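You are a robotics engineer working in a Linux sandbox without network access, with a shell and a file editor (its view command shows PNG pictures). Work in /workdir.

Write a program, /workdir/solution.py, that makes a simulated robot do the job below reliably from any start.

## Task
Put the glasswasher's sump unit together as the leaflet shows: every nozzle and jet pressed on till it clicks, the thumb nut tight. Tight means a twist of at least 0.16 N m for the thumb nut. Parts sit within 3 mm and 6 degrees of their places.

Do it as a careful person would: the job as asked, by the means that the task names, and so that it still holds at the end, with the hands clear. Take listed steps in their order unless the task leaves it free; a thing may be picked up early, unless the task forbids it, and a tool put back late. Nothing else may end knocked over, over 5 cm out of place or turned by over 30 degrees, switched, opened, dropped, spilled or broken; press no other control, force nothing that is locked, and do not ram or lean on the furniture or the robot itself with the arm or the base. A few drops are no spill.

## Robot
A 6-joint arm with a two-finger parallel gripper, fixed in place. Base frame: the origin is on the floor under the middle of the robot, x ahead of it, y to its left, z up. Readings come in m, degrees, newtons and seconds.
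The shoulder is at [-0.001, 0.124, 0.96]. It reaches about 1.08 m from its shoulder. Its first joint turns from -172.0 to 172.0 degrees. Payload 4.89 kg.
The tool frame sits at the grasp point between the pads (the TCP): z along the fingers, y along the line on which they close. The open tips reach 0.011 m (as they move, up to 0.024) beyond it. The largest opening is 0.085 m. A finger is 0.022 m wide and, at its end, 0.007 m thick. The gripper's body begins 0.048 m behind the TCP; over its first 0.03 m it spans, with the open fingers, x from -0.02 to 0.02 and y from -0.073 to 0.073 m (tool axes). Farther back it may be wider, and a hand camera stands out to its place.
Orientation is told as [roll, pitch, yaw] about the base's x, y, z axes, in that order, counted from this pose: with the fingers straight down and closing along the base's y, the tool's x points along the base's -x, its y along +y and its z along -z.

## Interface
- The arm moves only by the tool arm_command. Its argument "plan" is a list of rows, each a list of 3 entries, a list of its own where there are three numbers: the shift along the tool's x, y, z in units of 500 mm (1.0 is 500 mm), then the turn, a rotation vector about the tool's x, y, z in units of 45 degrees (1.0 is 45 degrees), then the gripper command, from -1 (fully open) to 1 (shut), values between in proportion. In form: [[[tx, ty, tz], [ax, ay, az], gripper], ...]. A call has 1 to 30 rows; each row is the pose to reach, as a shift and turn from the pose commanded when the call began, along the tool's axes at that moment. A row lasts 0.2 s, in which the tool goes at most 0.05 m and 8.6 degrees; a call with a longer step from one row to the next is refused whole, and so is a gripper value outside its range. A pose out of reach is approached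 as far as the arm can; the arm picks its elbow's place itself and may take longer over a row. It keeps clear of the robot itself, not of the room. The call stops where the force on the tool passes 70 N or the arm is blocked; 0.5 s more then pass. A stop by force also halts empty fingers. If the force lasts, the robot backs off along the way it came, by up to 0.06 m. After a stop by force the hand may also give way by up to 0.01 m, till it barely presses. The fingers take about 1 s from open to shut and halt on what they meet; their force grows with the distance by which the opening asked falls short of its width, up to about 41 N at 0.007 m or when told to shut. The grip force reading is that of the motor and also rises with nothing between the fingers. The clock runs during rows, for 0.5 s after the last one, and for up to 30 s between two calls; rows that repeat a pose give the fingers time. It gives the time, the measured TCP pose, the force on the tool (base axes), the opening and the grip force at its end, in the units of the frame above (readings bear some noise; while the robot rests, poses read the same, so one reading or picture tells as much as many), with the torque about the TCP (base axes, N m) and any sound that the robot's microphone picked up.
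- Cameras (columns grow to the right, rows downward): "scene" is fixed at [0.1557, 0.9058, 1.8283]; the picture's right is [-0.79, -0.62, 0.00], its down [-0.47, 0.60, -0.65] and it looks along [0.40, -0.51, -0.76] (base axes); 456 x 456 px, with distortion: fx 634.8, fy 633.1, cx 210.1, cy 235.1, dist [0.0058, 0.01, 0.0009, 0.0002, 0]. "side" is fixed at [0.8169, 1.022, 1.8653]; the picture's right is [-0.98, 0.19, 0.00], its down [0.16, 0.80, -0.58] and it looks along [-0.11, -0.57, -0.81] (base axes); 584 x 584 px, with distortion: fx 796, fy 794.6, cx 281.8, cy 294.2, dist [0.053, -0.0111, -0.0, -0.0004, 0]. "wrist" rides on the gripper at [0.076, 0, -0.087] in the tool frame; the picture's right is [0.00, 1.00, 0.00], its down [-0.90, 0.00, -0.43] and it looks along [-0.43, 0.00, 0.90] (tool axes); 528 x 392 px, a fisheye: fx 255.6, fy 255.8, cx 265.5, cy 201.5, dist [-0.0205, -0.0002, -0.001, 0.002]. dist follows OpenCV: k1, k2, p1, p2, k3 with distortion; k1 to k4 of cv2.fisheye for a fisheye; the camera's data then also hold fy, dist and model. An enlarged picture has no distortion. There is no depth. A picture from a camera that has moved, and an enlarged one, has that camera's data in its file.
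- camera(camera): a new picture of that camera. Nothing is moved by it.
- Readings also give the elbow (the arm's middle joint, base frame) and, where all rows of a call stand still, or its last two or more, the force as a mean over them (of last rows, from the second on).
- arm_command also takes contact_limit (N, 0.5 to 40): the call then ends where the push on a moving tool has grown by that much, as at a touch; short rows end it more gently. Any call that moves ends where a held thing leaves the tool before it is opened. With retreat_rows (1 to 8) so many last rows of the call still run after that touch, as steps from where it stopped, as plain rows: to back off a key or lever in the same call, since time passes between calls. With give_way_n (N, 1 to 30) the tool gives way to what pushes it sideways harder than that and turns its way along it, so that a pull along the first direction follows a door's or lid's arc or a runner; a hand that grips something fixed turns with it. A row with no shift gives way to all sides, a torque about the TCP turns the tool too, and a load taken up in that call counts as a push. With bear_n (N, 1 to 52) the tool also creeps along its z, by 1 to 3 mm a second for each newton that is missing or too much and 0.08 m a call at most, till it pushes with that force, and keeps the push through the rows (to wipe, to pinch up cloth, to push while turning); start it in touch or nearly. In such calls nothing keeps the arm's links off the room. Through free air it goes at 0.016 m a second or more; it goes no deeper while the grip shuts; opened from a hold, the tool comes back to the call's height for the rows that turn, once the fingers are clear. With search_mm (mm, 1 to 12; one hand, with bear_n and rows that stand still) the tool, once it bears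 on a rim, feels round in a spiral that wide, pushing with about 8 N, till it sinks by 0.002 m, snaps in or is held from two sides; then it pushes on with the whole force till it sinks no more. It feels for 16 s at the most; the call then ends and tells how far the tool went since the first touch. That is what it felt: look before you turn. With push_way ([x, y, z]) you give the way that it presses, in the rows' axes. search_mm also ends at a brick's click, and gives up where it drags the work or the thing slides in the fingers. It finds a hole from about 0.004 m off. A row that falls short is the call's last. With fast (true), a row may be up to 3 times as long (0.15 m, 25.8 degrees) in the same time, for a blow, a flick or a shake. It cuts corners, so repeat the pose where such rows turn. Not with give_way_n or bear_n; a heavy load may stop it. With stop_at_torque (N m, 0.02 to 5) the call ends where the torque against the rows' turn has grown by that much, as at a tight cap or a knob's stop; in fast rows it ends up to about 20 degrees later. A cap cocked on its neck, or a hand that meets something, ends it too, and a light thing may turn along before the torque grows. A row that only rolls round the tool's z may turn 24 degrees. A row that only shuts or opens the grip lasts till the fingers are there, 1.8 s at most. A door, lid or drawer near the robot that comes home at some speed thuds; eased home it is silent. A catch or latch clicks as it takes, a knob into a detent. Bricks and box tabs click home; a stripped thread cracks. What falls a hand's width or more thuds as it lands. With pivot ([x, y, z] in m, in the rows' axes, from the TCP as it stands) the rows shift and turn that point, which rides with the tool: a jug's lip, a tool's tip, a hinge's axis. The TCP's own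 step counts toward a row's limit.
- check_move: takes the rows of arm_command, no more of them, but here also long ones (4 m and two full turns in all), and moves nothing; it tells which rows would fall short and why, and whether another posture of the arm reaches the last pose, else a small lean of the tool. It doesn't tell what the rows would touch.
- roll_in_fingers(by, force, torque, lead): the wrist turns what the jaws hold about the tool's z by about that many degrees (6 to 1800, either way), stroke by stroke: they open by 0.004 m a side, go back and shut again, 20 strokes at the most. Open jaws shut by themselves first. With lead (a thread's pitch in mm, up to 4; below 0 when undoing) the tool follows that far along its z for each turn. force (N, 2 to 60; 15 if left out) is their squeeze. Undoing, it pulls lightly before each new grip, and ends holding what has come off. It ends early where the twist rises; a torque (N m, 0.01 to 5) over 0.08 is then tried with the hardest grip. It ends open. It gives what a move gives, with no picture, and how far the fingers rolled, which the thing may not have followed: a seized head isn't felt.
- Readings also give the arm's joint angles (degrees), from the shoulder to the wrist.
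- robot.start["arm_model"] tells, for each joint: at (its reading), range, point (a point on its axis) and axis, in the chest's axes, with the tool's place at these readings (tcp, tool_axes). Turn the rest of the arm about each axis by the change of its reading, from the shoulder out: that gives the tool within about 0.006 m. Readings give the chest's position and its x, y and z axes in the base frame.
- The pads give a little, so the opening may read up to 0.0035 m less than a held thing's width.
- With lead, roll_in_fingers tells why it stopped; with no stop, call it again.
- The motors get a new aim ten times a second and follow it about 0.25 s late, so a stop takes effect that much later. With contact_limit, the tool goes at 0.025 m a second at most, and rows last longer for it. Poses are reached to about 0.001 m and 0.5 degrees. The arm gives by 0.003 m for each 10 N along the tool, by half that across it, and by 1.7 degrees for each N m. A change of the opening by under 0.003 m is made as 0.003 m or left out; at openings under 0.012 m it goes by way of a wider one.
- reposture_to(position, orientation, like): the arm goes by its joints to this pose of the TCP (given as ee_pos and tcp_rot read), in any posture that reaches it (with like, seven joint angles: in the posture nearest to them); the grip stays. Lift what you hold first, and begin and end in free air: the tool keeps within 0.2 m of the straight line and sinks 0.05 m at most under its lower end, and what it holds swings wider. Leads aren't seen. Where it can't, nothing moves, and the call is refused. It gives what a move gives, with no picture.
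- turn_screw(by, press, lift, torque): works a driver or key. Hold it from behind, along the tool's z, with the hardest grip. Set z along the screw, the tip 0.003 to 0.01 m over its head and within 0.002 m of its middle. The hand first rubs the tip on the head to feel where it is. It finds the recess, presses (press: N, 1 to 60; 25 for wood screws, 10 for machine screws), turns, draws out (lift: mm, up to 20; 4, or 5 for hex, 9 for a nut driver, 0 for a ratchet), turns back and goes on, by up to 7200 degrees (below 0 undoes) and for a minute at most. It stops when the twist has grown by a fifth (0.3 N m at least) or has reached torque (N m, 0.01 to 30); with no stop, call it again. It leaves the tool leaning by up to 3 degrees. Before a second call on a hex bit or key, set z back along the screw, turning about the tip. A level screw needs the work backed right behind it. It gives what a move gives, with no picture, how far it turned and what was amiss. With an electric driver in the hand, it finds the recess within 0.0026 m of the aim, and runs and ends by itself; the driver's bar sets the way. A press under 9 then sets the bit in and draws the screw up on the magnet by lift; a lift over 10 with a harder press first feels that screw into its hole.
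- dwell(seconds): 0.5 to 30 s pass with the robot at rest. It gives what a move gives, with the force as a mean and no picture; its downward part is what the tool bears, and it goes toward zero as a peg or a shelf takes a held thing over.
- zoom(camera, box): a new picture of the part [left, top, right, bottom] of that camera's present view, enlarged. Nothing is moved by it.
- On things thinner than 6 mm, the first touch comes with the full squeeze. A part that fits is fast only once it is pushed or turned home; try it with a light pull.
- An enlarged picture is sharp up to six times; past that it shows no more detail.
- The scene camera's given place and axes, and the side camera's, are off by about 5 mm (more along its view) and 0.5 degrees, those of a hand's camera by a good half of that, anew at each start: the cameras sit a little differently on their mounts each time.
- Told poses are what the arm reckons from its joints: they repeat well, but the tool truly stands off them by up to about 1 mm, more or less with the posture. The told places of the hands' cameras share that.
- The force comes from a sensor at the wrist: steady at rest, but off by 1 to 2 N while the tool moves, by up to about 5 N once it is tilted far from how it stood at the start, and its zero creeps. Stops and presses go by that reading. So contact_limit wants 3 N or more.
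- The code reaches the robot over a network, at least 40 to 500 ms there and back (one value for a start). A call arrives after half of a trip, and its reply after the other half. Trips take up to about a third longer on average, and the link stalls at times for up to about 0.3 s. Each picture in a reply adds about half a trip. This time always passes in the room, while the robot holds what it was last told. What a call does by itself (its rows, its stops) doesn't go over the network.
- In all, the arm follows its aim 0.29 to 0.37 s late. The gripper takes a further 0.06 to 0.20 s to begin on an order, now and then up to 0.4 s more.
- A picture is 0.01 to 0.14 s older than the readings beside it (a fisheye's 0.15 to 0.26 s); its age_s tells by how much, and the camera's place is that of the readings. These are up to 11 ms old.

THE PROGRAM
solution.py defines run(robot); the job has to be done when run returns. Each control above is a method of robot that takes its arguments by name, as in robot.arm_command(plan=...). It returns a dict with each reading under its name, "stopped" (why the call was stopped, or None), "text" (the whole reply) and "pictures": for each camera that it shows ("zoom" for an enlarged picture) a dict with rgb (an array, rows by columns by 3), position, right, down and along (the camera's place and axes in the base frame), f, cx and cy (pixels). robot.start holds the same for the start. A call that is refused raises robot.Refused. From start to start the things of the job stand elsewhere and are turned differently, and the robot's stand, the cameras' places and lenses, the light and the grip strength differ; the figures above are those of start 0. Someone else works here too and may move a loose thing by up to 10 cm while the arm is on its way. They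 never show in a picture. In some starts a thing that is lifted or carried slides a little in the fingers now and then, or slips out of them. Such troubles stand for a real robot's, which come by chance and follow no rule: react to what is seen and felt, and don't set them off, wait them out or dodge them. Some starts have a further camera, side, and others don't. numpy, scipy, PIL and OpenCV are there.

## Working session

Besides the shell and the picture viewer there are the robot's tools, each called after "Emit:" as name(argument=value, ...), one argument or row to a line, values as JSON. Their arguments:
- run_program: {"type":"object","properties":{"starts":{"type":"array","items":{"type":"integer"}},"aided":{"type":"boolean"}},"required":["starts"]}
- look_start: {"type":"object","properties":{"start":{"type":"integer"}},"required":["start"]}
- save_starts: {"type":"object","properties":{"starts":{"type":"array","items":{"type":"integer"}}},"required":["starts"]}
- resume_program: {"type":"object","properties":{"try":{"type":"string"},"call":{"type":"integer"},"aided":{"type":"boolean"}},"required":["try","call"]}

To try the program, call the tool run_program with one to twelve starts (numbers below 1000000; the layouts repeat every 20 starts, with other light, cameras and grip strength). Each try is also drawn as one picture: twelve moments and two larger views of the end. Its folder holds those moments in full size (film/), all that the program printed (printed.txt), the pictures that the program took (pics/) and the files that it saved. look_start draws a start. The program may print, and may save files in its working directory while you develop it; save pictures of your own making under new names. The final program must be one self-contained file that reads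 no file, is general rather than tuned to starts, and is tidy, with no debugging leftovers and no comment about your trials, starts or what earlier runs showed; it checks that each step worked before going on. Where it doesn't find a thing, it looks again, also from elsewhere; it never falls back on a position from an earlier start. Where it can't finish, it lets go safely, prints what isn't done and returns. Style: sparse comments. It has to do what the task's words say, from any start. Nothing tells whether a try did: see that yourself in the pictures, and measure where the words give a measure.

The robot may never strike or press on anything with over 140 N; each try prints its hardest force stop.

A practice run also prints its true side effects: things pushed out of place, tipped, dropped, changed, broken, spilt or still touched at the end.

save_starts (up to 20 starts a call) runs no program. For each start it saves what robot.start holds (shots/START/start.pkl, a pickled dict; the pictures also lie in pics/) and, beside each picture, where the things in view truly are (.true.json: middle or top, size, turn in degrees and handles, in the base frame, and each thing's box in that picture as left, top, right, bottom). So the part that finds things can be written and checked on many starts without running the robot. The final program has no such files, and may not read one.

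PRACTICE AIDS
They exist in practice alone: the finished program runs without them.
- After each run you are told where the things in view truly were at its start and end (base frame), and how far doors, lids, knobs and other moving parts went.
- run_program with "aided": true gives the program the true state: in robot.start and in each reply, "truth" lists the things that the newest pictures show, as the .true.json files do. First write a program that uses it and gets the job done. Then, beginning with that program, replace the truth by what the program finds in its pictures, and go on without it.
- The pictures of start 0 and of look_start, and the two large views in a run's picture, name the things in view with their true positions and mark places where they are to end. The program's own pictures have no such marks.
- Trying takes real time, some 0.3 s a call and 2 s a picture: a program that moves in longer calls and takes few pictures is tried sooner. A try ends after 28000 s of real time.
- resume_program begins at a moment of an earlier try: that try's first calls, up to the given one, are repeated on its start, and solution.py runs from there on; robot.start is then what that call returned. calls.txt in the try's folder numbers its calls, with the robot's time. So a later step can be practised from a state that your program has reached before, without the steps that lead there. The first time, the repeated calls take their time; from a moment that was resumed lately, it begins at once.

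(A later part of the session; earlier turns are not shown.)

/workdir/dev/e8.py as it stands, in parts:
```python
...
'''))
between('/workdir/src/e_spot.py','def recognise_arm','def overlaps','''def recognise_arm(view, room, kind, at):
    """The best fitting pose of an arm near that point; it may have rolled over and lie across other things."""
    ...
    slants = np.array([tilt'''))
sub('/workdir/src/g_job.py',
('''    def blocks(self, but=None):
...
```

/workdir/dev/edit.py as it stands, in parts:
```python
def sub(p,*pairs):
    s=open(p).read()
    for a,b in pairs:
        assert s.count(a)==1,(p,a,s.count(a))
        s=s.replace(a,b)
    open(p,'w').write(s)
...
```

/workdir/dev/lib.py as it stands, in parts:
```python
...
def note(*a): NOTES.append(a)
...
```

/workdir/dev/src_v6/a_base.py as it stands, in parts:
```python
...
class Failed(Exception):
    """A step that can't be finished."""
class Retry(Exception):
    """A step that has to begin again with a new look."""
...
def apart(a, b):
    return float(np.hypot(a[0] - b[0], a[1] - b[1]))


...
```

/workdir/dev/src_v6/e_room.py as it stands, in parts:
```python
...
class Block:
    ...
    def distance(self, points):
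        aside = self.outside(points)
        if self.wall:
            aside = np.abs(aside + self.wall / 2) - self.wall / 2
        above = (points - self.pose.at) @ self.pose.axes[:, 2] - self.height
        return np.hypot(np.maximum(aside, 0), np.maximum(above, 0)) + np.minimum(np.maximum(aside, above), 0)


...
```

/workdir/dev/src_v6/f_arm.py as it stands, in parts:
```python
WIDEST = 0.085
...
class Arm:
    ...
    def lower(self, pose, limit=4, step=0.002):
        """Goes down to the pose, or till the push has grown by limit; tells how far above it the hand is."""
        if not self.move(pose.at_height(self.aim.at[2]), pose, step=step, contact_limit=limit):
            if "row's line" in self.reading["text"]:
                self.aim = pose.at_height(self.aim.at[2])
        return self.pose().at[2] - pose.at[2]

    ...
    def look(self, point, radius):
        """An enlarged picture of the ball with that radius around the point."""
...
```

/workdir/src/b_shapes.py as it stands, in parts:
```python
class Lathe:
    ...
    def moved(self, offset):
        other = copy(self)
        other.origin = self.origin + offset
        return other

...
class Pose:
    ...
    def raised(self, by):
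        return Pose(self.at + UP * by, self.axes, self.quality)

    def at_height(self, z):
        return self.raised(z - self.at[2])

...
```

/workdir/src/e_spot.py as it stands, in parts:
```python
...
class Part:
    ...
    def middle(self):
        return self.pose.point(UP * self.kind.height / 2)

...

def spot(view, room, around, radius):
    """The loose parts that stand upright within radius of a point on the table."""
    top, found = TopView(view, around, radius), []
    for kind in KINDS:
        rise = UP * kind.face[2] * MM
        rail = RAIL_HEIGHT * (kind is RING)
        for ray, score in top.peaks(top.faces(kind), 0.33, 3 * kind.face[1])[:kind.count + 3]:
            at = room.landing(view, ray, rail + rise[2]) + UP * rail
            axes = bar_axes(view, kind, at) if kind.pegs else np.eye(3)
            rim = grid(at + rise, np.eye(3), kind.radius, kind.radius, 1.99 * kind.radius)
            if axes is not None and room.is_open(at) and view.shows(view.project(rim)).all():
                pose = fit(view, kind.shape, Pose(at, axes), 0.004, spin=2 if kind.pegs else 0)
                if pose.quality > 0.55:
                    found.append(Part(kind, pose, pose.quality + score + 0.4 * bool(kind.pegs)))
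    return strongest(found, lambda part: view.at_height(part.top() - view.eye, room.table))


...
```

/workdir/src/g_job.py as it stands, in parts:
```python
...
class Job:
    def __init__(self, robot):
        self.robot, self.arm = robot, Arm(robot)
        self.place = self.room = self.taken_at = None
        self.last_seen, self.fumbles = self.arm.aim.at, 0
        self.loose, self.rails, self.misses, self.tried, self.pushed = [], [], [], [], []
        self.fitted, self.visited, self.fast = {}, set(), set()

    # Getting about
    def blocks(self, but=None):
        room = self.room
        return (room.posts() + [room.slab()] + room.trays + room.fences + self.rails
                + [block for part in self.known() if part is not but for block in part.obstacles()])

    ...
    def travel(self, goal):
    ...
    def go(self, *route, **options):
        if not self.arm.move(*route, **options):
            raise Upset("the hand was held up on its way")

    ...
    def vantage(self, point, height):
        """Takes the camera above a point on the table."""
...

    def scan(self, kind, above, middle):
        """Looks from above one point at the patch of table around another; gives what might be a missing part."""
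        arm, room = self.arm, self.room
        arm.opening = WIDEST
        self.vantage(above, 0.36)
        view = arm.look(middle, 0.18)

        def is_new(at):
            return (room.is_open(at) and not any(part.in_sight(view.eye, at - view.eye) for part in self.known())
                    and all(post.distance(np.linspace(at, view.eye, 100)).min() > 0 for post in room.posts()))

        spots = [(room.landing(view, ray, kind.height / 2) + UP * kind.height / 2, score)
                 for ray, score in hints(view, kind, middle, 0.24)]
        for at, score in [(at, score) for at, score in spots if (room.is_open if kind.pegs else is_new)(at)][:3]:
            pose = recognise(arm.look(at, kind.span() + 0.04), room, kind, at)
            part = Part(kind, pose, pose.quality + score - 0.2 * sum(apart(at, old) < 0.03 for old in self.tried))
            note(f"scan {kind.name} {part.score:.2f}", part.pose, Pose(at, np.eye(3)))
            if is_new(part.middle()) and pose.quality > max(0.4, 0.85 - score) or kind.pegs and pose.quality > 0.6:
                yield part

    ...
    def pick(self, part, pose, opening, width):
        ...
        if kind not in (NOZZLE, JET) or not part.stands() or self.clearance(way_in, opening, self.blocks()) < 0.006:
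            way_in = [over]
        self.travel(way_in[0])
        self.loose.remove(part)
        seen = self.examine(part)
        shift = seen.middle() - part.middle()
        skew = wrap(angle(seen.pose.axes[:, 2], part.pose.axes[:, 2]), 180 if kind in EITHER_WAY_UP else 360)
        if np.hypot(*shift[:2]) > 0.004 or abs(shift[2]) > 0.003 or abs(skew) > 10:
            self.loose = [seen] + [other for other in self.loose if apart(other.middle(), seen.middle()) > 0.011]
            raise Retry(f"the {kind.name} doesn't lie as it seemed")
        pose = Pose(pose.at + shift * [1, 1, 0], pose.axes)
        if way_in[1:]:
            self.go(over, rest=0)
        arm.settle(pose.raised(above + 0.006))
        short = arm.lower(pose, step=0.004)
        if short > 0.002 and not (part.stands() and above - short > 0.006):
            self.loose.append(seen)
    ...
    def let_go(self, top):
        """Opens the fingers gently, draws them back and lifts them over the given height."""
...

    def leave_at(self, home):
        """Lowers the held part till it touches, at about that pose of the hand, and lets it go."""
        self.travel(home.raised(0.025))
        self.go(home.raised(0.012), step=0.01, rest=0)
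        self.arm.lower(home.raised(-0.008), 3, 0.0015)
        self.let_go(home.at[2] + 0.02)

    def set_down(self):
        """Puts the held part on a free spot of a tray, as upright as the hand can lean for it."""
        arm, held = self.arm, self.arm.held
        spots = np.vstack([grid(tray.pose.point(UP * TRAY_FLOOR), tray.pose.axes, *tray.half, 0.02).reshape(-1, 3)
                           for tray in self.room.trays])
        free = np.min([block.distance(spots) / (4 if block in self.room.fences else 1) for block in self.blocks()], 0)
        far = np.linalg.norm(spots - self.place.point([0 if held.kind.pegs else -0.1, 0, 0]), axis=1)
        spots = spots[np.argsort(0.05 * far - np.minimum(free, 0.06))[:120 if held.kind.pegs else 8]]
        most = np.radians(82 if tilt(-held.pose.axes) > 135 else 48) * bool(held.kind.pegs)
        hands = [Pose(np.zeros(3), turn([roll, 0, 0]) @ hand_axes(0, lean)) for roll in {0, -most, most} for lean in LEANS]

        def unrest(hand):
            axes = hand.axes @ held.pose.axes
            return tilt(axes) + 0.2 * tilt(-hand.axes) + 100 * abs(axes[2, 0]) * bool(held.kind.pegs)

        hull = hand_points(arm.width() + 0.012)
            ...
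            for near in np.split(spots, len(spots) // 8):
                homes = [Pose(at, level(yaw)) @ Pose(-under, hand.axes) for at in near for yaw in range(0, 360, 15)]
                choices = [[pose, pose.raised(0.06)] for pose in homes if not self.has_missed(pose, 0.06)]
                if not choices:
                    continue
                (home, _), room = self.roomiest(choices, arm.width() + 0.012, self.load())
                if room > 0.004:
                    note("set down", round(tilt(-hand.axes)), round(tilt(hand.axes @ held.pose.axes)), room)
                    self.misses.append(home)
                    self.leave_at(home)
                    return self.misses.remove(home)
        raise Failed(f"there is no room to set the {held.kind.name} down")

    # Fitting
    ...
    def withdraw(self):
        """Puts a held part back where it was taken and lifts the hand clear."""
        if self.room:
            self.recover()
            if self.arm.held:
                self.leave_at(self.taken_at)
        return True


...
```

```bash
cd /workdir/dev && python3 - <<'E'
from edit import sub, between
p="/workdir/src/g_job.py"
sub(p,
('''    def scan(self, kind, above, middle):
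        """Looks from above one point at the patch of table around another; gives what might be a missing part."""
        arm, room = self.arm, self.room
        arm.opening = WIDEST
        self.vantage(above, 0.36)
        view = arm.look(middle, 0.18)
''','''    def overlook(self, above, middle, but=None):
        """Looks from above one point at the patch of table around another, and notes parts that someone has moved."""
        self.vantage(above, 0.36)
        view = self.arm.look(middle, 0.18)
        seen = spot(view, self.room, middle, 0.24)
        for new, old in product(unmatched(seen, self.loose), unmatched(self.loose, seen)):
            if old.kind is new.kind is not but and apart(old.middle(), new.middle()) < 0.12 and unmatched([new], self.loose):
                note("moved " + old.kind.name, new.pose, old.pose)
                old.pose = new.pose
        return view

    def scan(self, kind, above, middle):
        """Gives what might be a missing part on a patch of the table."""
        arm, room = self.arm, self.room
        arm.opening = WIDEST
        view = self.overlook(above, middle, but=kind)
'''),
('''    def leave_at(self, home):
        """Lowers the held part till it touches, at about that pose of the hand, and lets it go."""
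        self.travel(home.raised(0.025))
        self.go(home.raised(0.012), step=0.01, rest=0)
        self.arm.lower(home.raised(-0.008), 3, 0.0015)
        self.let_go(home.at[2] + 0.02)

    def set_down(self):
        """Puts the held part on a free spot of a tray, as upright as the hand can lean for it."""
''','''    def touch_down(self, home):
        """Lowers the held part till it touches; tells how far above that pose the hand then is."""
        self.travel(home.raised(0.035))
        return self.arm.lower(home.raised(-0.008), 3, 0.0015) - 0.008

    def resting_place(self):
        """The hand's pose with the held part on a free spot of a tray, as upright as the hand can lean for it."""
'''),
('''        free = np.min([block.distance(spots) / (4 if block in self.room.fences else 1) for block in self.blocks()], 0)
''','''        free = np.min([block.distance(spots) / (4 if block in self.room.fences else 1) for block in self.blocks()]
                      + [np.linalg.norm(spots - spot, axis=1) for spot in self.cluttered], 0)
'''),
('''                    self.misses.append(home)
                    self.leave_at(home)
                    return self.misses.remove(home)
        raise Failed(f"there is no room to set the {held.kind.name} down")
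''','''                    return home
        raise Failed(f"there is no room to set the {held.kind.name} down")

    def set_down(self):
        home = self.resting_place()
        self.misses.append(home)
        if self.touch_down(home) > 0.009:
            self.cluttered.append(home.at_height(self.room.table).at)
            self.overlook(self.cluttered[-1], self.cluttered[-1])
            raise Retry("something is in the way on the tray")
        self.misses.remove(home)
        self.let_go(home.at[2] + 0.02)
'''),
('''                self.leave_at(self.taken_at)
''','''                self.touch_down(self.taken_at)
                self.let_go(self.arm.aim.at[2] + 0.02)
'''),
('''        self.loose, self.rails, self.misses, self.tried, self.pushed = [], [], [], [], []
        self.fitted, self.visited, self.fast = {}, set(), set()
''','''        self.loose, self.rails, self.cluttered, self.misses, self.tried = [], [], [], [], []
        self.fitted, self.visited, self.fast, self.pushed = {}, set(), set(), []
'''))
sub(p,("np.linalg.norm(spots - spot, axis=1) for spot in","np.linalg.norm(spots - at, axis=1) for at in"))
sub("/workdir/src/e_spot.py",('''def spot(view''','''def unmatched(parts, others):
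    return [part for part in parts if all(apart(part.middle(), other.middle()) > 0.011 for other in others)]


def spot(view'''))
sub(p,("[seen] + [other for other in self.loose if apart(other.middle(), seen.middle()) > 0.011]","[seen] + unmatched(self.loose, [seen])"))
E
./n.sh 059_start102 236 420 "RETRY|----|scan|set down|grasp|seat|clicked|depth|held|inspect|swing|left" | head -70
```

```text
238 left 0.5
247 clicked 0 6.3
249 held q=0.58 at=[2.5 -0.2 22.0] d=[2.3 -0.1 -4.1] r=[0.1 3.1 0.0]
249 depth -2.7
250 RETRY the wash nozzle missed its peg
251 set down 2 1 25.2
257 ---- wash nozzle
260 scan wash nozzle 1.85 q=0.99 at=[505.0 -213.2 725.4] d=[-0.2 0.2 -7.8] r=[0.5 0.2 0.0]
260 grasp 0 [0.0 0.0 26.0] 35.1
270 seat q=0.87 at=[574.0 34.9 800.2] d=[7.2 1.3 0.0] r=[-0.0 0.0 -0.0]
272 held q=0.66 at=[-0.5 0.0 26.2] d=[0.2 -0.1 -0.1] r=[-0.3 -0.2 0.0]
278 left -1.5
289 clicked 0 -1.3
291 held q=0.61 at=[-0.8 0.1 26.1] d=[-0.1 -0.0 -0.3] r=[-0.4 -2.1 -0.0]
291 depth 9.2
296 inspect wash nozzle q=0.17 at=[583.1 -80.6 820.2] d=[7.7 0.4 2.0] r=[0.2 0.3 -0.0]
298 inspect wash nozzle q=0.18 at=[578.3 -87.3 820.2] d=[2.9 -6.3 2.0] r=[-5.1 8.0 -0.0]
300 inspect wash nozzle q=0.30 at=[579.6 -73.2 824.2] d=[4.2 7.8 6.0] r=[5.5 -8.9 -0.0]
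300 ---- wash nozzle
303 scan wash nozzle 1.34 q=0.47 at=[584.8 -5.8 751.0] d=[-5.4 -0.2 1.8] r=[31.9 86.5 -31.6]
303 grasp
308 RETRY the wash arm isn't turned as it was
311 swing q=0.79 at=[566.1 33.2 800.2] d=[-0.6 -0.4 -0.0] r=[0.0 -0.0 18.4]
311 ---- wash nozzle
311 grasp
322 swing q=0.80 at=[566.9 33.1 800.2] d=[-1.1 -0.0 -0.0] r=[-0.0 0.0 -1.0]
322 grasp 33 [-7.0 -0.0 28.0] 4.7
324 RETRY the wash nozzle isn't where it was
325 ---- wash nozzle
328 scan wash nozzle 1.81 q=0.93 at=[574.2 -80.5 741.5] d=[-0.2 0.4 -7.7] r=[0.1 -0.4 0.0]
328 grasp 0 [-0.0 0.0 33.0] 11.2
336 set down 0 1 44.0
342 ---- wash nozzle
345 scan wash nozzle 1.80 q=0.94 at=[504.2 -272.2 725.4] d=[0.2 0.6 -7.8] r=[0.7 0.5 0.0]
345 grasp 0 [0.0 0.0 26.0] 42.3
355 seat q=0.88 at=[567.4 33.4 800.2] d=[-0.7 0.4 0.0] r=[-0.0 0.0 0.0]
357 held q=0.69 at=[-0.7 0.2 26.6] d=[-0.0 0.1 0.4] r=[0.1 -0.8 -0.0]
364 left 1.2
370 clicked 0 3.8
372 held q=0.62 at=[-0.7 0.2 21.4] d=[-0.0 0.2 -4.8] r=[-0.7 0.6 0.0]
372 depth -0.6
373 RETRY the wash nozzle missed its peg
374 set down 2 1 36.0
380 ---- wash nozzle
383 scan wash nozzle 1.84 q=0.98 at=[505.9 -212.9 725.4] d=[0.2 0.0 -7.8] r=[-0.3 0.5 0.0]
383 grasp 0 [0.0 -0.0 26.0] 33.1
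392 seat q=0.91 at=[570.2 30.2 800.2] d=[2.2 -2.8 0.0] r=[-0.0 0.0 -0.0]
394 held q=0.70 at=[-0.2 0.1 27.1] d=[0.1 0.1 0.4] r=[-0.8 -0.1 0.0]
399 left 0.9
405 clicked 1 0.1
413 inspect wash nozzle q=0.82 at=[569.5 -82.5 818.2] d=[-0.1 -0.5 -0.0] r=[0.6 0.4 0.0]
413 ---- wash nozzle
413 grasp 10 [4.0 -0.0 28.0] 17.4
```

```bash
cd /workdir && ls src dev && wc -l src/*.py && cat src/g_job.py
```

```text
dev:
a.png
b.png
base.py
build.sh
c.sh
e1.py
e2.py
e3.py
e4.py
e5.py
e6.py
e7.py
e8.py
edit.py
fin.py
flip.sh
geo.py
lib.py
log.sh
mkresume.py
n.sh
pics.py
prof.py
scene0.png
scene1.png
sheet.py
side0.png
side1.png
src_v1
src_v2
src_v3
src_v4
src_v5
src_v6
sum.py
t.py
t2.py
t_aim.py
t_arm.py
t_bar.py
t_blob.py
t_grasp.py
t_gut.py
t_held.py
t_insp.py
t_inv.py
t_press.py
t_rake.py
t_reach.py
t_rec.py
t_ring.py
t_survey.py
t_tilt.py
t_tries.py
t_unit.py
truth.py
vis.py
wrist0.png
wrist1.png
x_cap.py
x_debug.py
x_drop.py
x_e.py
x_empty.py
x_flip.py
x_gut.py
x_mini.py
x_peg.py
x_pos.py
x_probe.py
x_survey.py
x_tilt.py
x_tumble.py
z.sh

src:
a_base.py
b_shapes.py
c_view.py
d_fit.py
e_room.py
e_spot.py
f_arm.py
g_job.py
   74 src/a_base.py
  216 src/b_shapes.py
   69 src/c_view.py
  171 src/d_fit.py
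  144 src/e_room.py
  232 src/e_spot.py
  172 src/f_arm.py
  852 src/g_job.py
 1930 total


# From the best to the worst: the hand's lean, how far off the fingers' middle a part is taken, and whether over a rim.
STANCES = [(0, inset * MM, False) for inset in (0, 3, -3, 6, -6, 38, -38)] + [(0, 0, True)] + [
    stance for lean, inset in ((10, 3), (18, 5), (25, 6), (33, 6), (42, 7), (52, 8)) for way in (1, -1)
    for stance in ((way * lean, way * inset * MM, False), (way * lean, 0, True))]
LEANS = np.arange(-60, 39, 2)


class Job:
    def __init__(self, robot):
        self.robot, self.arm = robot, Arm(robot)
        self.place = self.room = self.taken_at = None
        self.last_seen, self.fumbles = self.arm.aim.at, 0
        self.loose, self.rails, self.cluttered, self.misses, self.tried = [], [], [], [], []
        self.fitted, self.visited, self.fast, self.pushed = {}, set(), set(), []

    # Getting about

    def blocks(self, but=None):
        room = self.room
        return (room.posts() + [room.slab()] + room.trays + room.fences + self.rails
                + [block for part in self.known() if part is not but for block in part.obstacles()])

    def clearance(self, poses, opening, blocks, load=np.zeros((0, 3))):
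        """The least room that hand, wrist and load have at these poses."""
        joints = [self.arm.joints(pose) for pose in poses]
        if any(housings is None for housings in joints):
            return -1.0
        hull = np.vstack([hand_points(opening), load])
        margins = np.r_[leeway(hull), [HOUSING + 0.015] * 3]
        points = np.array([np.vstack([pose.point(hull), housings]) for pose, housings in zip(poses, joints)])
        if (points[..., 2] - margins)[:, margins > 0].min() < self.room.table + TRAY_FLOOR:
            return -1.0
        return min((block.distance(points) - margins).min() for block in blocks)

    def roomiest(self, choices, opening, load=np.zeros((0, 3)), blocks=None):
        """Of several lists of poses, the one with room for the hand and little turning to do, and that room."""
        arm, blocks = self.arm, blocks or self.blocks()
        rooms = np.array([self.clearance(poses, opening, blocks, load) for poses in choices])
        twists = np.array([arm.twist(poses[0]) for poses in choices])
        k = np.argmax(np.minimum(rooms, 0.012) - 1e-5 * (np.abs(twists) + np.abs(twists - arm.twist(arm.aim))))
        return choices[k], rooms[k]

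    def load(self):
        if not self.arm.held:
            return np.zeros((0, 3))
        hull = [grid(block.pose.point(UP * z), block.pose.axes, *np.add(block.half, 1e-4), min(block.half))
                for block in self.arm.held.blocks() for z in (0, block.height)]
        return np.vstack([points.reshape(-1, 3) for points in hull])

    def in_reach(self, pose):
        """The pose, drawn level towards the robot as far as the arm needs."""
        inward = unit((self.arm.base - pose.at) * [1, 1, 0])
        drawn = (Pose(pose.at + inward * pull, pose.axes) for pull in np.arange(0, 0.3, 0.01))
        return next((nearer for nearer in drawn if self.arm.joints(nearer) is not None), pose)

    def routes(self, goal):
        """Ways up, across and down to the goal, the low and straight ones first."""
        arm, start = self.arm, self.arm.aim
        swing = heading(goal.at - arm.base) - heading(start.at - arm.base) + arm.twist(goal) - arm.twist(start)
        swing += wrap(heading(goal.axes[:, 1]) - heading(start.axes[:, 1]) - swing)
        upright = [hand_axes(heading(start.axes[:, 1]) - 90 + swing * share) for share in (0, 0.5, 1)]
        for z in np.arange(0, 0.26, 0.03) + max(start.at[2], goal.at[2]):
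            first, last = (self.in_reach(end.at_height(z)) for end in (start, goal))
            rise, fall = (self.in_reach(end.raised(min(z - end.at[2], 0.04))) for end in (start, goal))
            yield [rise, first, Pose((first.at + last.at) / 2, level(swing / 2) @ start.axes), last, fall]
            for middle in (last.at, first.at, np.append(self.place.point([-0.1, -0.1, 0])[:2], z)):
                yield [rise, first, *(Pose(middle, axes) for axes in (start.axes, *upright, goal.axes)), last, fall]

    def travel(self, goal):
        arm = self.arm
        if not self.room:
            return self.go(arm.aim.at_height(max(arm.aim.at[2], goal.at[2])), goal)
        hand = arm.width() if arm.held else arm.opening, self.blocks(), self.load()
        wanted = np.clip(self.clearance([self.in_reach(arm.aim.raised(0.04)), goal], *hand) - 0.002, 0, 0.02)
        for rise, *between, fall in self.routes(goal):
            rows = arm.rows([rise, *between, fall, goal], 0.015)
            if self.clearance(rows[len(arm.rows([rise], 0.015)) - 1:], *hand) > wanted:
                return self.go(rise, *between, *(fall.towards(goal, share) for share in (0, 0.35, 0.7, 1)))
        raise Retry("no free way")

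    def go(self, *route, **options):
        if not self.arm.move(*route, **options):
            raise Upset("the hand was held up on its way")

    # Looking

    def vantage(self, point, height):
        """Takes the camera above a point on the table."""
        axes = hand_axes(heading(self.place.axes[:, 0]))
        eyes = (point + (self.place.at - point) * k + UP * height for k in np.arange(0, 1, 0.05))
        for pose in (self.in_reach(self.arm.with_eye_at(eye, axes)) for eye in eyes):
            if not self.room or self.clearance([pose], WIDEST, self.blocks()) > 0.02:
                return self.travel(pose)
        raise Retry("no place to look from")

    def calibrate(self, plate):
        """Corrects the hand camera's mounting from views of the spindle; gives the plate, or None if it moved."""
        arm, tip, views = self.arm, plate.point(UP * SPINDLE_TOP), []
        for yaw, lean, ahead, height in CALIBRATION:
            axes = hand_axes(heading(self.place.axes[:, 0]) + yaw, lean)
            pose = Pose(tip - axes @ [ahead, 0, height], axes)
            if arm.joints(pose) is not None:
                self.go(pose, rest=2)
                views.append(arm.look(tip - UP * 0.012, 0.02))
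                if fit(views[-1], SPINDLE, plate, 0.012, rise=0.003).quality < 0.25:
                    return None
        mount, plate, misfit = solve_mount(views, plate)
        note("misfit", misfit, len(views))
        if misfit < 0.0004:
            arm.mount = mount
            return plate
        return None

    def find_place(self):
        """Finds the trays in the first pictures or, failing that, in new ones from higher up."""
        arm, pictures = self.arm, self.robot.start["pictures"]
        self.place = find_workplace([View(pictures[camera]) for camera in ("scene", "wrist")])
        for swing in (0, -20, 40):
            if self.place is None:
                self.go(arm.aim.at_height(arm.base[2] + 0.25).swung(arm.base, swing))
                self.place = find_workplace([View(arm.picture(camera)) for camera in pictures])
        return self.place is not None

    def find_room(self):
        arm = self.arm
        for y in (0, 0, 0.06, -0.06, 0):
            self.vantage(self.place.point([-0.08, y, 0]), 0.42)
            plate = find_plate(arm.look(self.place.point([-0.03, y, 0]), 0.2))
            plate = plate and self.calibrate(plate)
            if plate:
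                break
        else:
            raise Failed("the sump plate wasn't found")
        self.place.at[2] = plate.at[2]
        tiles = []
        for y in (-0.28, 0, 0.28):
            self.vantage(self.place.point([-0.06, y, 0]), 0.44)
            middles = [self.place.point([x, 1.25 * y, 0]) for x in (-0.07, 0.17)]
            tiles += [(arm.look(middle, 0.21), middle) for middle in middles]
        views = [view for view, _ in tiles]
        trays = find_trays(views, self.place)
        if len(trays) == 2:
            self.place.at = (trays[0].pose.at + trays[1].pose.at) / 2
        self.room = Room(views, self.place, plate, trays)
        self.loose = strongest([part for view, middle in tiles for part in spot(view, self.room, middle, 0.28)],
                               lambda part: part.pose.at)
        for kind in KINDS:
            self.muster(kind)
        self.rails = [Block(Pose(part.pose.at, self.place.axes).raised(-RAIL_HEIGHT), RAILS_HALF, RAIL_HEIGHT)
                      for part in self.loose if part.kind is RING]
        return True

    def known(self):
        return [*self.loose, *self.fitted.values()]

    def missing(self, kind):
        return sum(part.kind is kind for part in self.known()) < kind.count

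    def overlook(self, above, middle, but=None):
        """Looks from above one point at the patch of table around another, and notes parts that someone has moved."""
        self.vantage(above, 0.36)
        view = self.arm.look(middle, 0.18)
        seen = spot(view, self.room, middle, 0.24)
        for new, old in product(unmatched(seen, self.loose), unmatched(self.loose, seen)):
            if old.kind is new.kind is not but and apart(old.middle(), new.middle()) < 0.12 and unmatched([new], self.loose):
                note("moved " + old.kind.name, new.pose, old.pose)
                old.pose = new.pose
        return view

    def scan(self, kind, above, middle):
        """Gives what might be a missing part on a patch of the table."""
        arm, room = self.arm, self.room
        arm.opening = WIDEST
        view = self.overlook(above, middle, but=kind)

        def is_new(at):
            return (room.is_open(at) and not any(part.in_sight(view.eye, at - view.eye) for part in self.known())
                    and all(post.distance(np.linspace(at, view.eye, 100)).min() > 0 for post in room.posts()))

        spots = [(room.landing(view, ray, kind.height / 2) + UP * kind.height / 2, score)
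                 for ray, score in hints(view, kind, middle, 0.24)]
        for at, score in [(at, score) for at, score in spots if (room.is_open if kind.pegs else is_new)(at)][:3]:
            pose = recognise(arm.look(at, kind.span() + 0.04), room, kind, at)
            part = Part(kind, pose, pose.quality + score - 0.2 * sum(apart(at, old) < 0.03 for old in self.tried))
            note(f"scan {kind.name} {part.score:.2f}", part.pose, Pose(at, np.eye(3)))
            if is_new(part.middle()) and pose.quality > max(0.4, 0.85 - score) or kind.pegs and pose.quality > 0.6:
                yield part

    def search(self, kind):
        """Looks for a missing part around where it was last, then all over the table and in under the arms."""
        last, found = np.append(self.last_seen[:2], self.room.table), []
        place = self.place.shifted(level(120 * self.fumbles)[0] * 0.04 * (self.fumbles > 1))
        looks = [[place.point([x, y, 0])] * 2 for x in (-0.12, 0.15) for y in np.linspace(-0.42, 0.36, 4)]
        looks += [[place.point([0.38, y, 0])] * 2 for y in (-0.38, 0.34)]
        looks += [self.room.plate.point(np.outer([0.14, 0.02], [x, y, 0])) for x in (-1, 1) for y in (-1, 1)]
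        looks = [(last, last)] + sorted(looks, key=lambda look: apart(look[0], last))
        for part in (part for look in looks for part in self.scan(kind, *look)):
            found.append(part)
            if part.score > (1.45 if kind.pegs else 1.2):
                break
        if found:
            self.loose.append(max(found, key=lambda part: part.score))
            self.tried.append(self.loose[-1].middle())
        return bool(found)

    def muster(self, kind):
        while self.missing(kind) and self.search(kind):
            pass

    def sight_plate(self, view, search):
        """The plate, from two of its three posts or the parts on them, or None where no two agree."""
        plate, found = self.room.plate, []
        for post, bare in POSTS:
            tops = [(part.kind.shape, part.pose, np.zeros(3)) for part in self.fitted.values()
                    if apart(part.pose.at, plate.point(post)) < 0.01 and (bare is not SPINDLE or part.kind is NUT)]
            shape, pose, offset = tops[-1] if tops else (bare, plate, post)
            seen = fit(view, shape, slide(view, shape, pose, search), 0.012)
            note("post", seen, pose)
            found += [(post, seen.shifted(offset))] * bool(seen.quality > (0.45 if search < 0.02 else 0.58))
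        for (a, seen_a), (b, seen_b) in combinations(sorted(found, key=lambda mark: -mark[1].quality), 2):
            if abs(apart(seen_a.at, seen_b.at) - apart(a, b)) < 0.003:
                axes = level(heading(seen_a.at - seen_b.at) - heading(a - b))
                return Pose((seen_a.at + seen_b.at - axes @ (a + b)) / 2, axes).at_height(plate.at[2])
        return None

    def find_unit(self):
        """Measures anew where the plate is and how the arms on it are turned."""
        room = self.room
        if not self.arm.held:
            self.arm.opening = WIDEST
        for x, y, search in ((-0.04, 0, 0.015), (-0.04, 0, 0.12), (-0.08, 0.07, 0.12), (0.02, -0.07, 0.12)):
            self.vantage(room.plate.point([x, y, 0]), 0.42)
            view = self.arm.look(room.plate.point([0, 0, 0.08]), 0.16 + search / 2)
            plate = self.sight_plate(view, search)
            if plate:
                break
        else:
            raise Retry("the sump plate wasn't found again")
        note("plate", plate, room.plate)
        if max(apart(plate.point(post), room.plate.point(post)) for post, _ in POSTS) > 0.0025:
            for part in self.fitted.values():
                part.pose = plate @ room.plate.inverse() @ part.pose
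            room.plate = plate
        for part in self.fitted.values():
            if part.kind.pegs:
                self.find_swing(view, part)
        return view

    def find_swing(self, view, rotor):
        """Measures how an arm is turned on the spindle."""
        shape = [seat.kind.shape[0].moved(seat.offset) if seat in self.fitted else seat.guide[0]
                 for seat in LEAFLET if seat.carrier is rotor.kind]
        seen = Pose(rotor.pose.at, rotor.pose.axes, 0.35)
        for yaw in sorted(np.arange(-180, 180, 2), key=abs):
            seen = best([seen, fit(view, shape, rotor.pose.swung(rotor.pose.at, yaw), 0.002, spin=3)])
< truncated lines 353-654 >
... if caught:
            self.lead(kind, yaw)
        self.let_go(grip.at[2])
        if not caught:
            raise Upset(f"the {kind.name} isn't turned as it was")

    def make_way(self, part):
        """Turns the arms broadside to a part that has fallen under them; tells whether one was turned."""
        hub, turned = self.room.plate.at, False
        for rotor in [other for other in self.fitted.values() if other.kind.pegs and apart(part.middle(), hub) < 0.2]:
            askew, most = self.askew(rotor.kind), 50 if rotor.kind is WASH_ARM else 90
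            wanted = wrap(askew + heading(part.middle() - hub) + 90 - heading(rotor.pose.axes[:, 0]), 180)
            yaw = np.clip(wanted, -most, most) - askew
            if abs(yaw) > 10:
                self.turn_arm(rotor.kind, yaw)
                self.find_unit()
                turned = True
        return turned

    def draw_near(self, seat):
        """Turns an arm whose peg is beyond the hand's reach."""
        top = self.target(seat).point(UP * 0.06)
        if seat.sag and self.arm.joints(Pose(top, hand_axes(heading(top - self.arm.base), -3))) is None:
            self.turn_arm(seat.carrier, 60 - self.askew(seat.carrier))

    def bring(self, seat):
        """Looks at the seat, takes the part over it and looks at that too; gives the part's pose when it is home."""
        arm, kind, carrier, target = self.arm, seat.kind, self.carrier(seat), self.target(seat)
        in_line = heading(arm.held.pose.axes[1]) - 90
        choices = []
        for yaw in (0, 180) if kind.pegs else (-in_line, 180 - in_line) if seat.sag else range(0, 360, 10):
            home = target.swung(target.at, yaw) @ arm.held.pose.inverse()
            aside = ahead(home, [0.05, 0, 0.05] if seat.sag else [0.03, 0.035 * bool(kind.pegs), seat.mouth + 0.03])
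            choices.append([home.raised(0.015), self.in_reach(home.raised(0.1)), self.in_reach(aside)])
        (home, _, aside), room = self.roomiest(choices, kind.width + 0.012, np.linspace(arm.lens.eye, [0.02, 0, 0], 12))
        note("room", room)
        if room < -0.002:
            raise Retry(f"there is no room to fit the {kind.name} as it is held")
        self.visited.add(seat)
        self.travel(aside)
        view = arm.look(target.point(UP * seat.mouth), kind.radius + 0.014)
        seen = fit(view, seat.guide, carrier, 0.012, rise=0.0003)
        note("seat", seen, carrier)
        at = seen.at_height(carrier.at[2]).point(seat.offset)
        found = seen.quality > (0.58 if seat.sag else 0.45)
        if found and seat.sag:
            self.swing_to(seat, at)
        if not found or apart(at, self.target(seat).at) > 0.003 and not self.fumbles:
            raise Upset(f"the seat of the {kind.name} isn't where it was")
        target = Pose(at, home.axes @ arm.held.pose.axes)
        self.travel((target @ arm.held.pose.inverse()).raised(seat.mouth + 0.018))
        self.check_held()
        return target

    def tipped(self, seat, target):
        """A part's pose on its peg, leaning as the arm does under a push."""
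        along, across, _ = self.carrier(seat).axes.T * np.radians(seat.sag)
        return Pose(target.at + 0.01 * along, turn(across) @ target.axes)

    def insert(self, seat, home):
        """Lowers the part over its guide; where it catches on the rim, it is tried a little to each side."""
        arm, lowest, caught = self.arm, home.at[2], home.at[2] + seat.mouth - 0.006
        if seat.guide is SPINDLE:
            lowest = max(lowest, self.room.table + SPINDLE_TOP - PALM + 0.004)
            caught -= SPINDLE_TOP - SHAFT_END
        arm.settle(home.raised(seat.mouth + 0.005), 0.0003 if seat.sag else 0.0007)
        for k in range(9 if seat.proud else 20):
            aim = Pose(home.at + level(137.5 * k)[:, 0] * 0.0005 * np.sqrt(k), home.axes).at_height(lowest - 0.0015)
            left = arm.lower(aim, 4 if seat.proud else min(4 + k / 2, 8), 0.003 if seat.mouth > 0.03 else 0.0015) - 0.0015
            if left > 0.002 and arm.pose().at[2] < caught and not seat.proud:
                left = arm.lower(aim.raised(-0.002), 12) - 0.0035
            note("left", left)
            if left < seat.proud + 0.003:
                return
            self.go(arm.aim.raised(0.003), rest=0)
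        self.go(home.raised(seat.mouth + 0.015), step=0.005)
        raise Retry(f"the {seat.kind.name} didn't go on")

    def press(self, seat, home):
        """Pushes down in steps, against the arm's drift, till the part has clicked and sits flat, or slides in the fingers.
        Gives the hand's last pose, raised by what the peg gave way."""
        arm, clicks = self.arm, self.arm.clicks
        way = UP + DRIFT * unit((home.at - arm.base) * [1, 1, 0])
        for _ in range(14):
            before, heard = arm.force()[2], arm.clicks
            push = 0.5 * (arm.pose().at - home.at) * [1, 1, 0] + way * (0.007 if before < 10 else 0.003)
            stopped = not arm.move(Pose(arm.aim.at - push, home.axes), step=0.004, rest=0)
            force = arm.force()[2]
            deepest = arm.pose().raised(np.radians(seat.sag) * seat.offset[0] * (0.81 + force / 72))
            slides = arm.held and arm.clicks == heard and 12 < before > force - 0.3
            enough = SEATING_PRESS if arm.clicks > clicks else HARDEST_PRESS
            if stopped or slides or force > enough or deepest.at[2] < home.at[2] - 0.004:
                break
        self.go(home.at_height(arm.pose().at[2]), step=0.008, rest=0)
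        note("clicked", arm.clicks - clicks, deepest.at[2] - home.at[2])
        if arm.clicks > clicks:
            self.fast.add(seat)
            arm.held = None
        return deepest

    def ease_off(self, seat, hand):
        """Lets the tipped arm rise till it is level."""
        self.go(hand.at_height(self.arm.pose().at[2] + np.radians(seat.sag) * seat.offset[0]), step=0.003)

    def press_on(self, seat, target):
        """Presses the held nozzle or jet onto its peg; it is let go only once the peg is inside."""
        arm, kind, grip = self.arm, seat.kind, self.arm.held.pose.inverse()
        tipped = self.tipped(seat, target)
        self.insert(seat, Pose(target.at, tipped.axes) @ grip)
        deepest = self.press(seat, tipped @ grip)
        self.ease_off(seat, target @ grip)
        if seat in self.fast:
            self.lead(seat.carrier, -self.askew(seat.carrier))
        else:
            self.check_held()
            depth = target.at[2] + seat.mouth - (deepest @ arm.held.pose).at[2]
            note("depth", depth)
            if not 0.0027 < depth < seat.mouth + 0.002 or tilt((arm.pose() @ arm.held.pose).axes) > 12:
                self.go(arm.aim.raised(0.02), step=0.002)
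                raise Retry(f"the {kind.name} missed its peg")
        self.let_go(target.at[2] + seat.proud + kind.height)

    def over(self, seat, pose, opening, tips):
        """Takes the hand over a part on its guide; gives its pose with the fingertips that high on the part."""
        yaws = (0, 180) if seat.sag else range(0, 360, 20)
        homes = [pose @ Pose(UP * (tips + tip_reach(opening)), hand_axes(yaw)) for yaw in yaws]
        above = seat.proud + seat.kind.height - tips
        (top, _), _ = self.roomiest([[home.raised(above), home.raised(0.1)] for home in homes], opening)
        self.arm.opening = opening
        self.travel(top.raised(0.02))
        self.arm.settle(top.raised(0.005))
        return top.raised(-above)

    def push_home(self, seat):
        """Presses a nozzle or jet that stands on its peg with the fingertips."""
        home = self.over(seat, self.tipped(seat, self.target(seat)), 0, seat.kind.height)
        self.pushed.append(seat)
        self.arm.lower(home)
        if abs(self.press(seat, home).at[2] - home.at[2]) < 0.0015:
            self.fast.add(seat)
        self.ease_off(seat, home)
        self.go(self.arm.aim.raised(0.02), step=0.005, rest=0)

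    def screw_on(self, seat):
        """Turns the nut between the fingers till it is tight, then feels whether it has come all the way down."""
        arm, target = self.arm, self.target(seat)
        arm.held = None
        tight = any(arm.screw(NUT_TORQUE) for _ in range(4))
        self.let_go(target.at[2] + seat.proud + NUT.height)
        proud = arm.lower(self.over(seat, target, 0, NUT.height).raised(-0.004)) - 0.004
        note("nut proud", proud)
        self.go(arm.aim.raised(0.02), step=0.01, rest=0)
        if tight and abs(proud) < 0.0025:
            self.fast.add(seat)

    def put(self, seat):
        target = self.bring(seat)
        self.fast.discard(seat)
        if not self.held_well(seat):
            raise Retry(f"the {seat.kind.name} has slid in the fingers")
        if seat.sag:
            return self.press_on(seat, target)
        self.insert(seat, target @ self.arm.held.pose.inverse())
        if seat.kind is NUT:
            return self.screw_on(seat)
        self.let_go(target.at[2] + max(seat.kind.height, seat.mouth))

    def inspect(self, seat):
        """Looks aslant at a seat, from up to three sides; gives the pose of the part that is on its guide, if any."""
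        arm, kind, target, way = self.arm, seat.kind, self.target(seat), np.array([-0.75, 0, 1])
        top, first = target.point(UP * kind.height), heading(arm.aim.axes[:, 1]) - 90
        depth = self.room.table + SPINDLE_TOP + 0.15 - top[2]
        sight = arm.lens.eye + np.outer(np.arange(0, depth - 0.03, 0.008), way)
        slants = [np.eye(3)] + [turn(0.17 * level(yaw)[0]) for yaw in range(0, 360, 60) if seat.sag]
        heights = [0] if seat in self.fast else np.arange(0, seat.mouth + MM, 0.002)
        guesses = [target.turned(target.at, slant, UP * z) for z in heights for slant in slants]
        arm.opening = WIDEST
        for side in (0, 120, -120):
            choices = [[Pose(top, hand_axes(first + side + yaw)).shifted(-arm.lens.eye - way * depth)]
                       for yaw in range(-60, 61, 20)]
            (pose,), room = self.roomiest(choices, WIDEST, sight)
            if room > 0:
                self.travel(pose)
                view = arm.look(top + UP * seat.mouth / 2, kind.radius + 0.012 + seat.mouth / 3)
                seen = best_fit(view, kind.shape[:1], guesses, 0.008 if seat.sag else 0.002, rise=0.0005, sway=3)
                note("inspect " + kind.name, seen, target)
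                if is_there(view, kind, seen):
                    return seen
        return None

    def step(self, seat):
        """One go at a seat, from wherever the last go left off; tells whether its part is home."""
        arm, kind, target = self.arm, seat.kind, self.target(seat)
        seen = self.inspect(seat) if seat in self.visited and not arm.held else None
        if seen is None:
            self.visited.discard(seat)
            if not arm.held:
                self.draw_near(seat)
                self.take(kind)
            if self.held_well(seat):
                self.put(seat)
            else:
                self.set_down()
        elif seat.sag and (seat not in self.fast or tilt(seen.axes) > 2.5 + self.pushed.count(seat)):
            self.swing_to(seat, seen.at)
            self.push_home(seat)
        elif kind is NUT and seat not in self.fast:
            arm.lower(self.over(seat, target.at_height(seen.at[2]), NUT.width + 0.012, NUT.hold_at))
            self.screw_on(seat)
        elif seen.at[2] - target.at[2] > 0.004 and not seat.proud:
            self.loose.append(Part(kind, seen))
            self.take(kind)
        else:
            self.fitted[seat] = Part(kind, target)
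        return seat in self.fitted

    def review(self):
        """Looks the unit over from above and sets its arms in line; tells whether they were."""
        view = self.find_unit()
        askew = False
        note("askew", [round(float(self.askew(kind)), 1) for kind in (RINSE_ARM, WASH_ARM)])
        for kind in (WASH_ARM, RINSE_ARM):
            if abs(self.askew(kind)) > 0.9:
                self.turn_arm(kind, -self.askew(kind))
                askew = True
        for seat in [seat for seat in self.fitted if seat.proud and not askew]:
            seen = fit(view, seat.kind.shape, self.fitted[seat].pose, 0.004)
            note("final " + seat.kind.name, seen, self.fitted[seat].pose)
            if seen.quality < 0.4:
                del self.fitted[seat]
        return not askew

    # The whole job

    def recover(self):
        """Lifts the hand till it and its load are clear."""
        arm, blocks, load = self.arm, self.blocks(), self.load()
        opening = arm.width() if arm.held else WIDEST
        if not arm.held and arm.opening == 0 and arm.width() > 0.003:
            arm.jaws(arm.width() + 0.008)
        poses = [self.in_reach(arm.aim.raised(z)) for z in np.arange(0.03, 0.15, 0.01)]
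        arm.move(next((pose for pose in poses if self.clearance([pose], opening, blocks, load) > 0.01), poses[0]), step=0.01)

    def persist(self, failure, goes, task, *arguments):
        """Has so many goes at a task, till it tells that it is done."""
        trouble = None
        for _ in range(goes):
            try:
                if trouble and self.room:
                    self.recover()
                    if isinstance(trouble, Upset):
                        self.find_unit()
                trouble = None
                if task(*arguments):
                    return
            except Retry as setback:
                note("RETRY", setback)
                print("Trying again:", setback)
                trouble, self.fumbles = setback, self.fumbles + 1
                if isinstance(trouble, Slipped):
                    self.last_seen = self.arm.aim.at
        raise Failed(failure)

    def assemble(self):
        self.persist("the trays weren't found", 2, self.find_place)
        self.persist("the table couldn't be looked over", 3, self.find_room)
        for _ in range(3):
            for seat in LEAFLET:
                if seat not in self.fitted:
                    self.persist(f"the {seat.kind.name} couldn't be fitted", 20, self.step, seat)
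            self.persist("the arms don't stay in line", 6, self.review)
            if len(self.fitted) == len(LEAFLET):
                return
        raise Failed("not all parts are to be seen in their places")

    def withdraw(self):
        """Puts a held part back where it was taken and lifts the hand clear."""
        if self.room:
            self.recover()
            if self.arm.held:
                self.touch_down(self.taken_at)
                self.let_go(self.arm.aim.at[2] + 0.02)
        return True


def run(robot):
    job = Job(robot)
    try:
        job.assemble()
    except Failed as failure:
        print(f"Not done: {failure}.")
        print("Not fitted:", ", ".join(seat.kind.name for seat in LEAFLET if seat not in job.fitted) or "nothing")
        with suppress(Failed):
            job.persist("the hand isn't clear", 3, job.withdraw)
```

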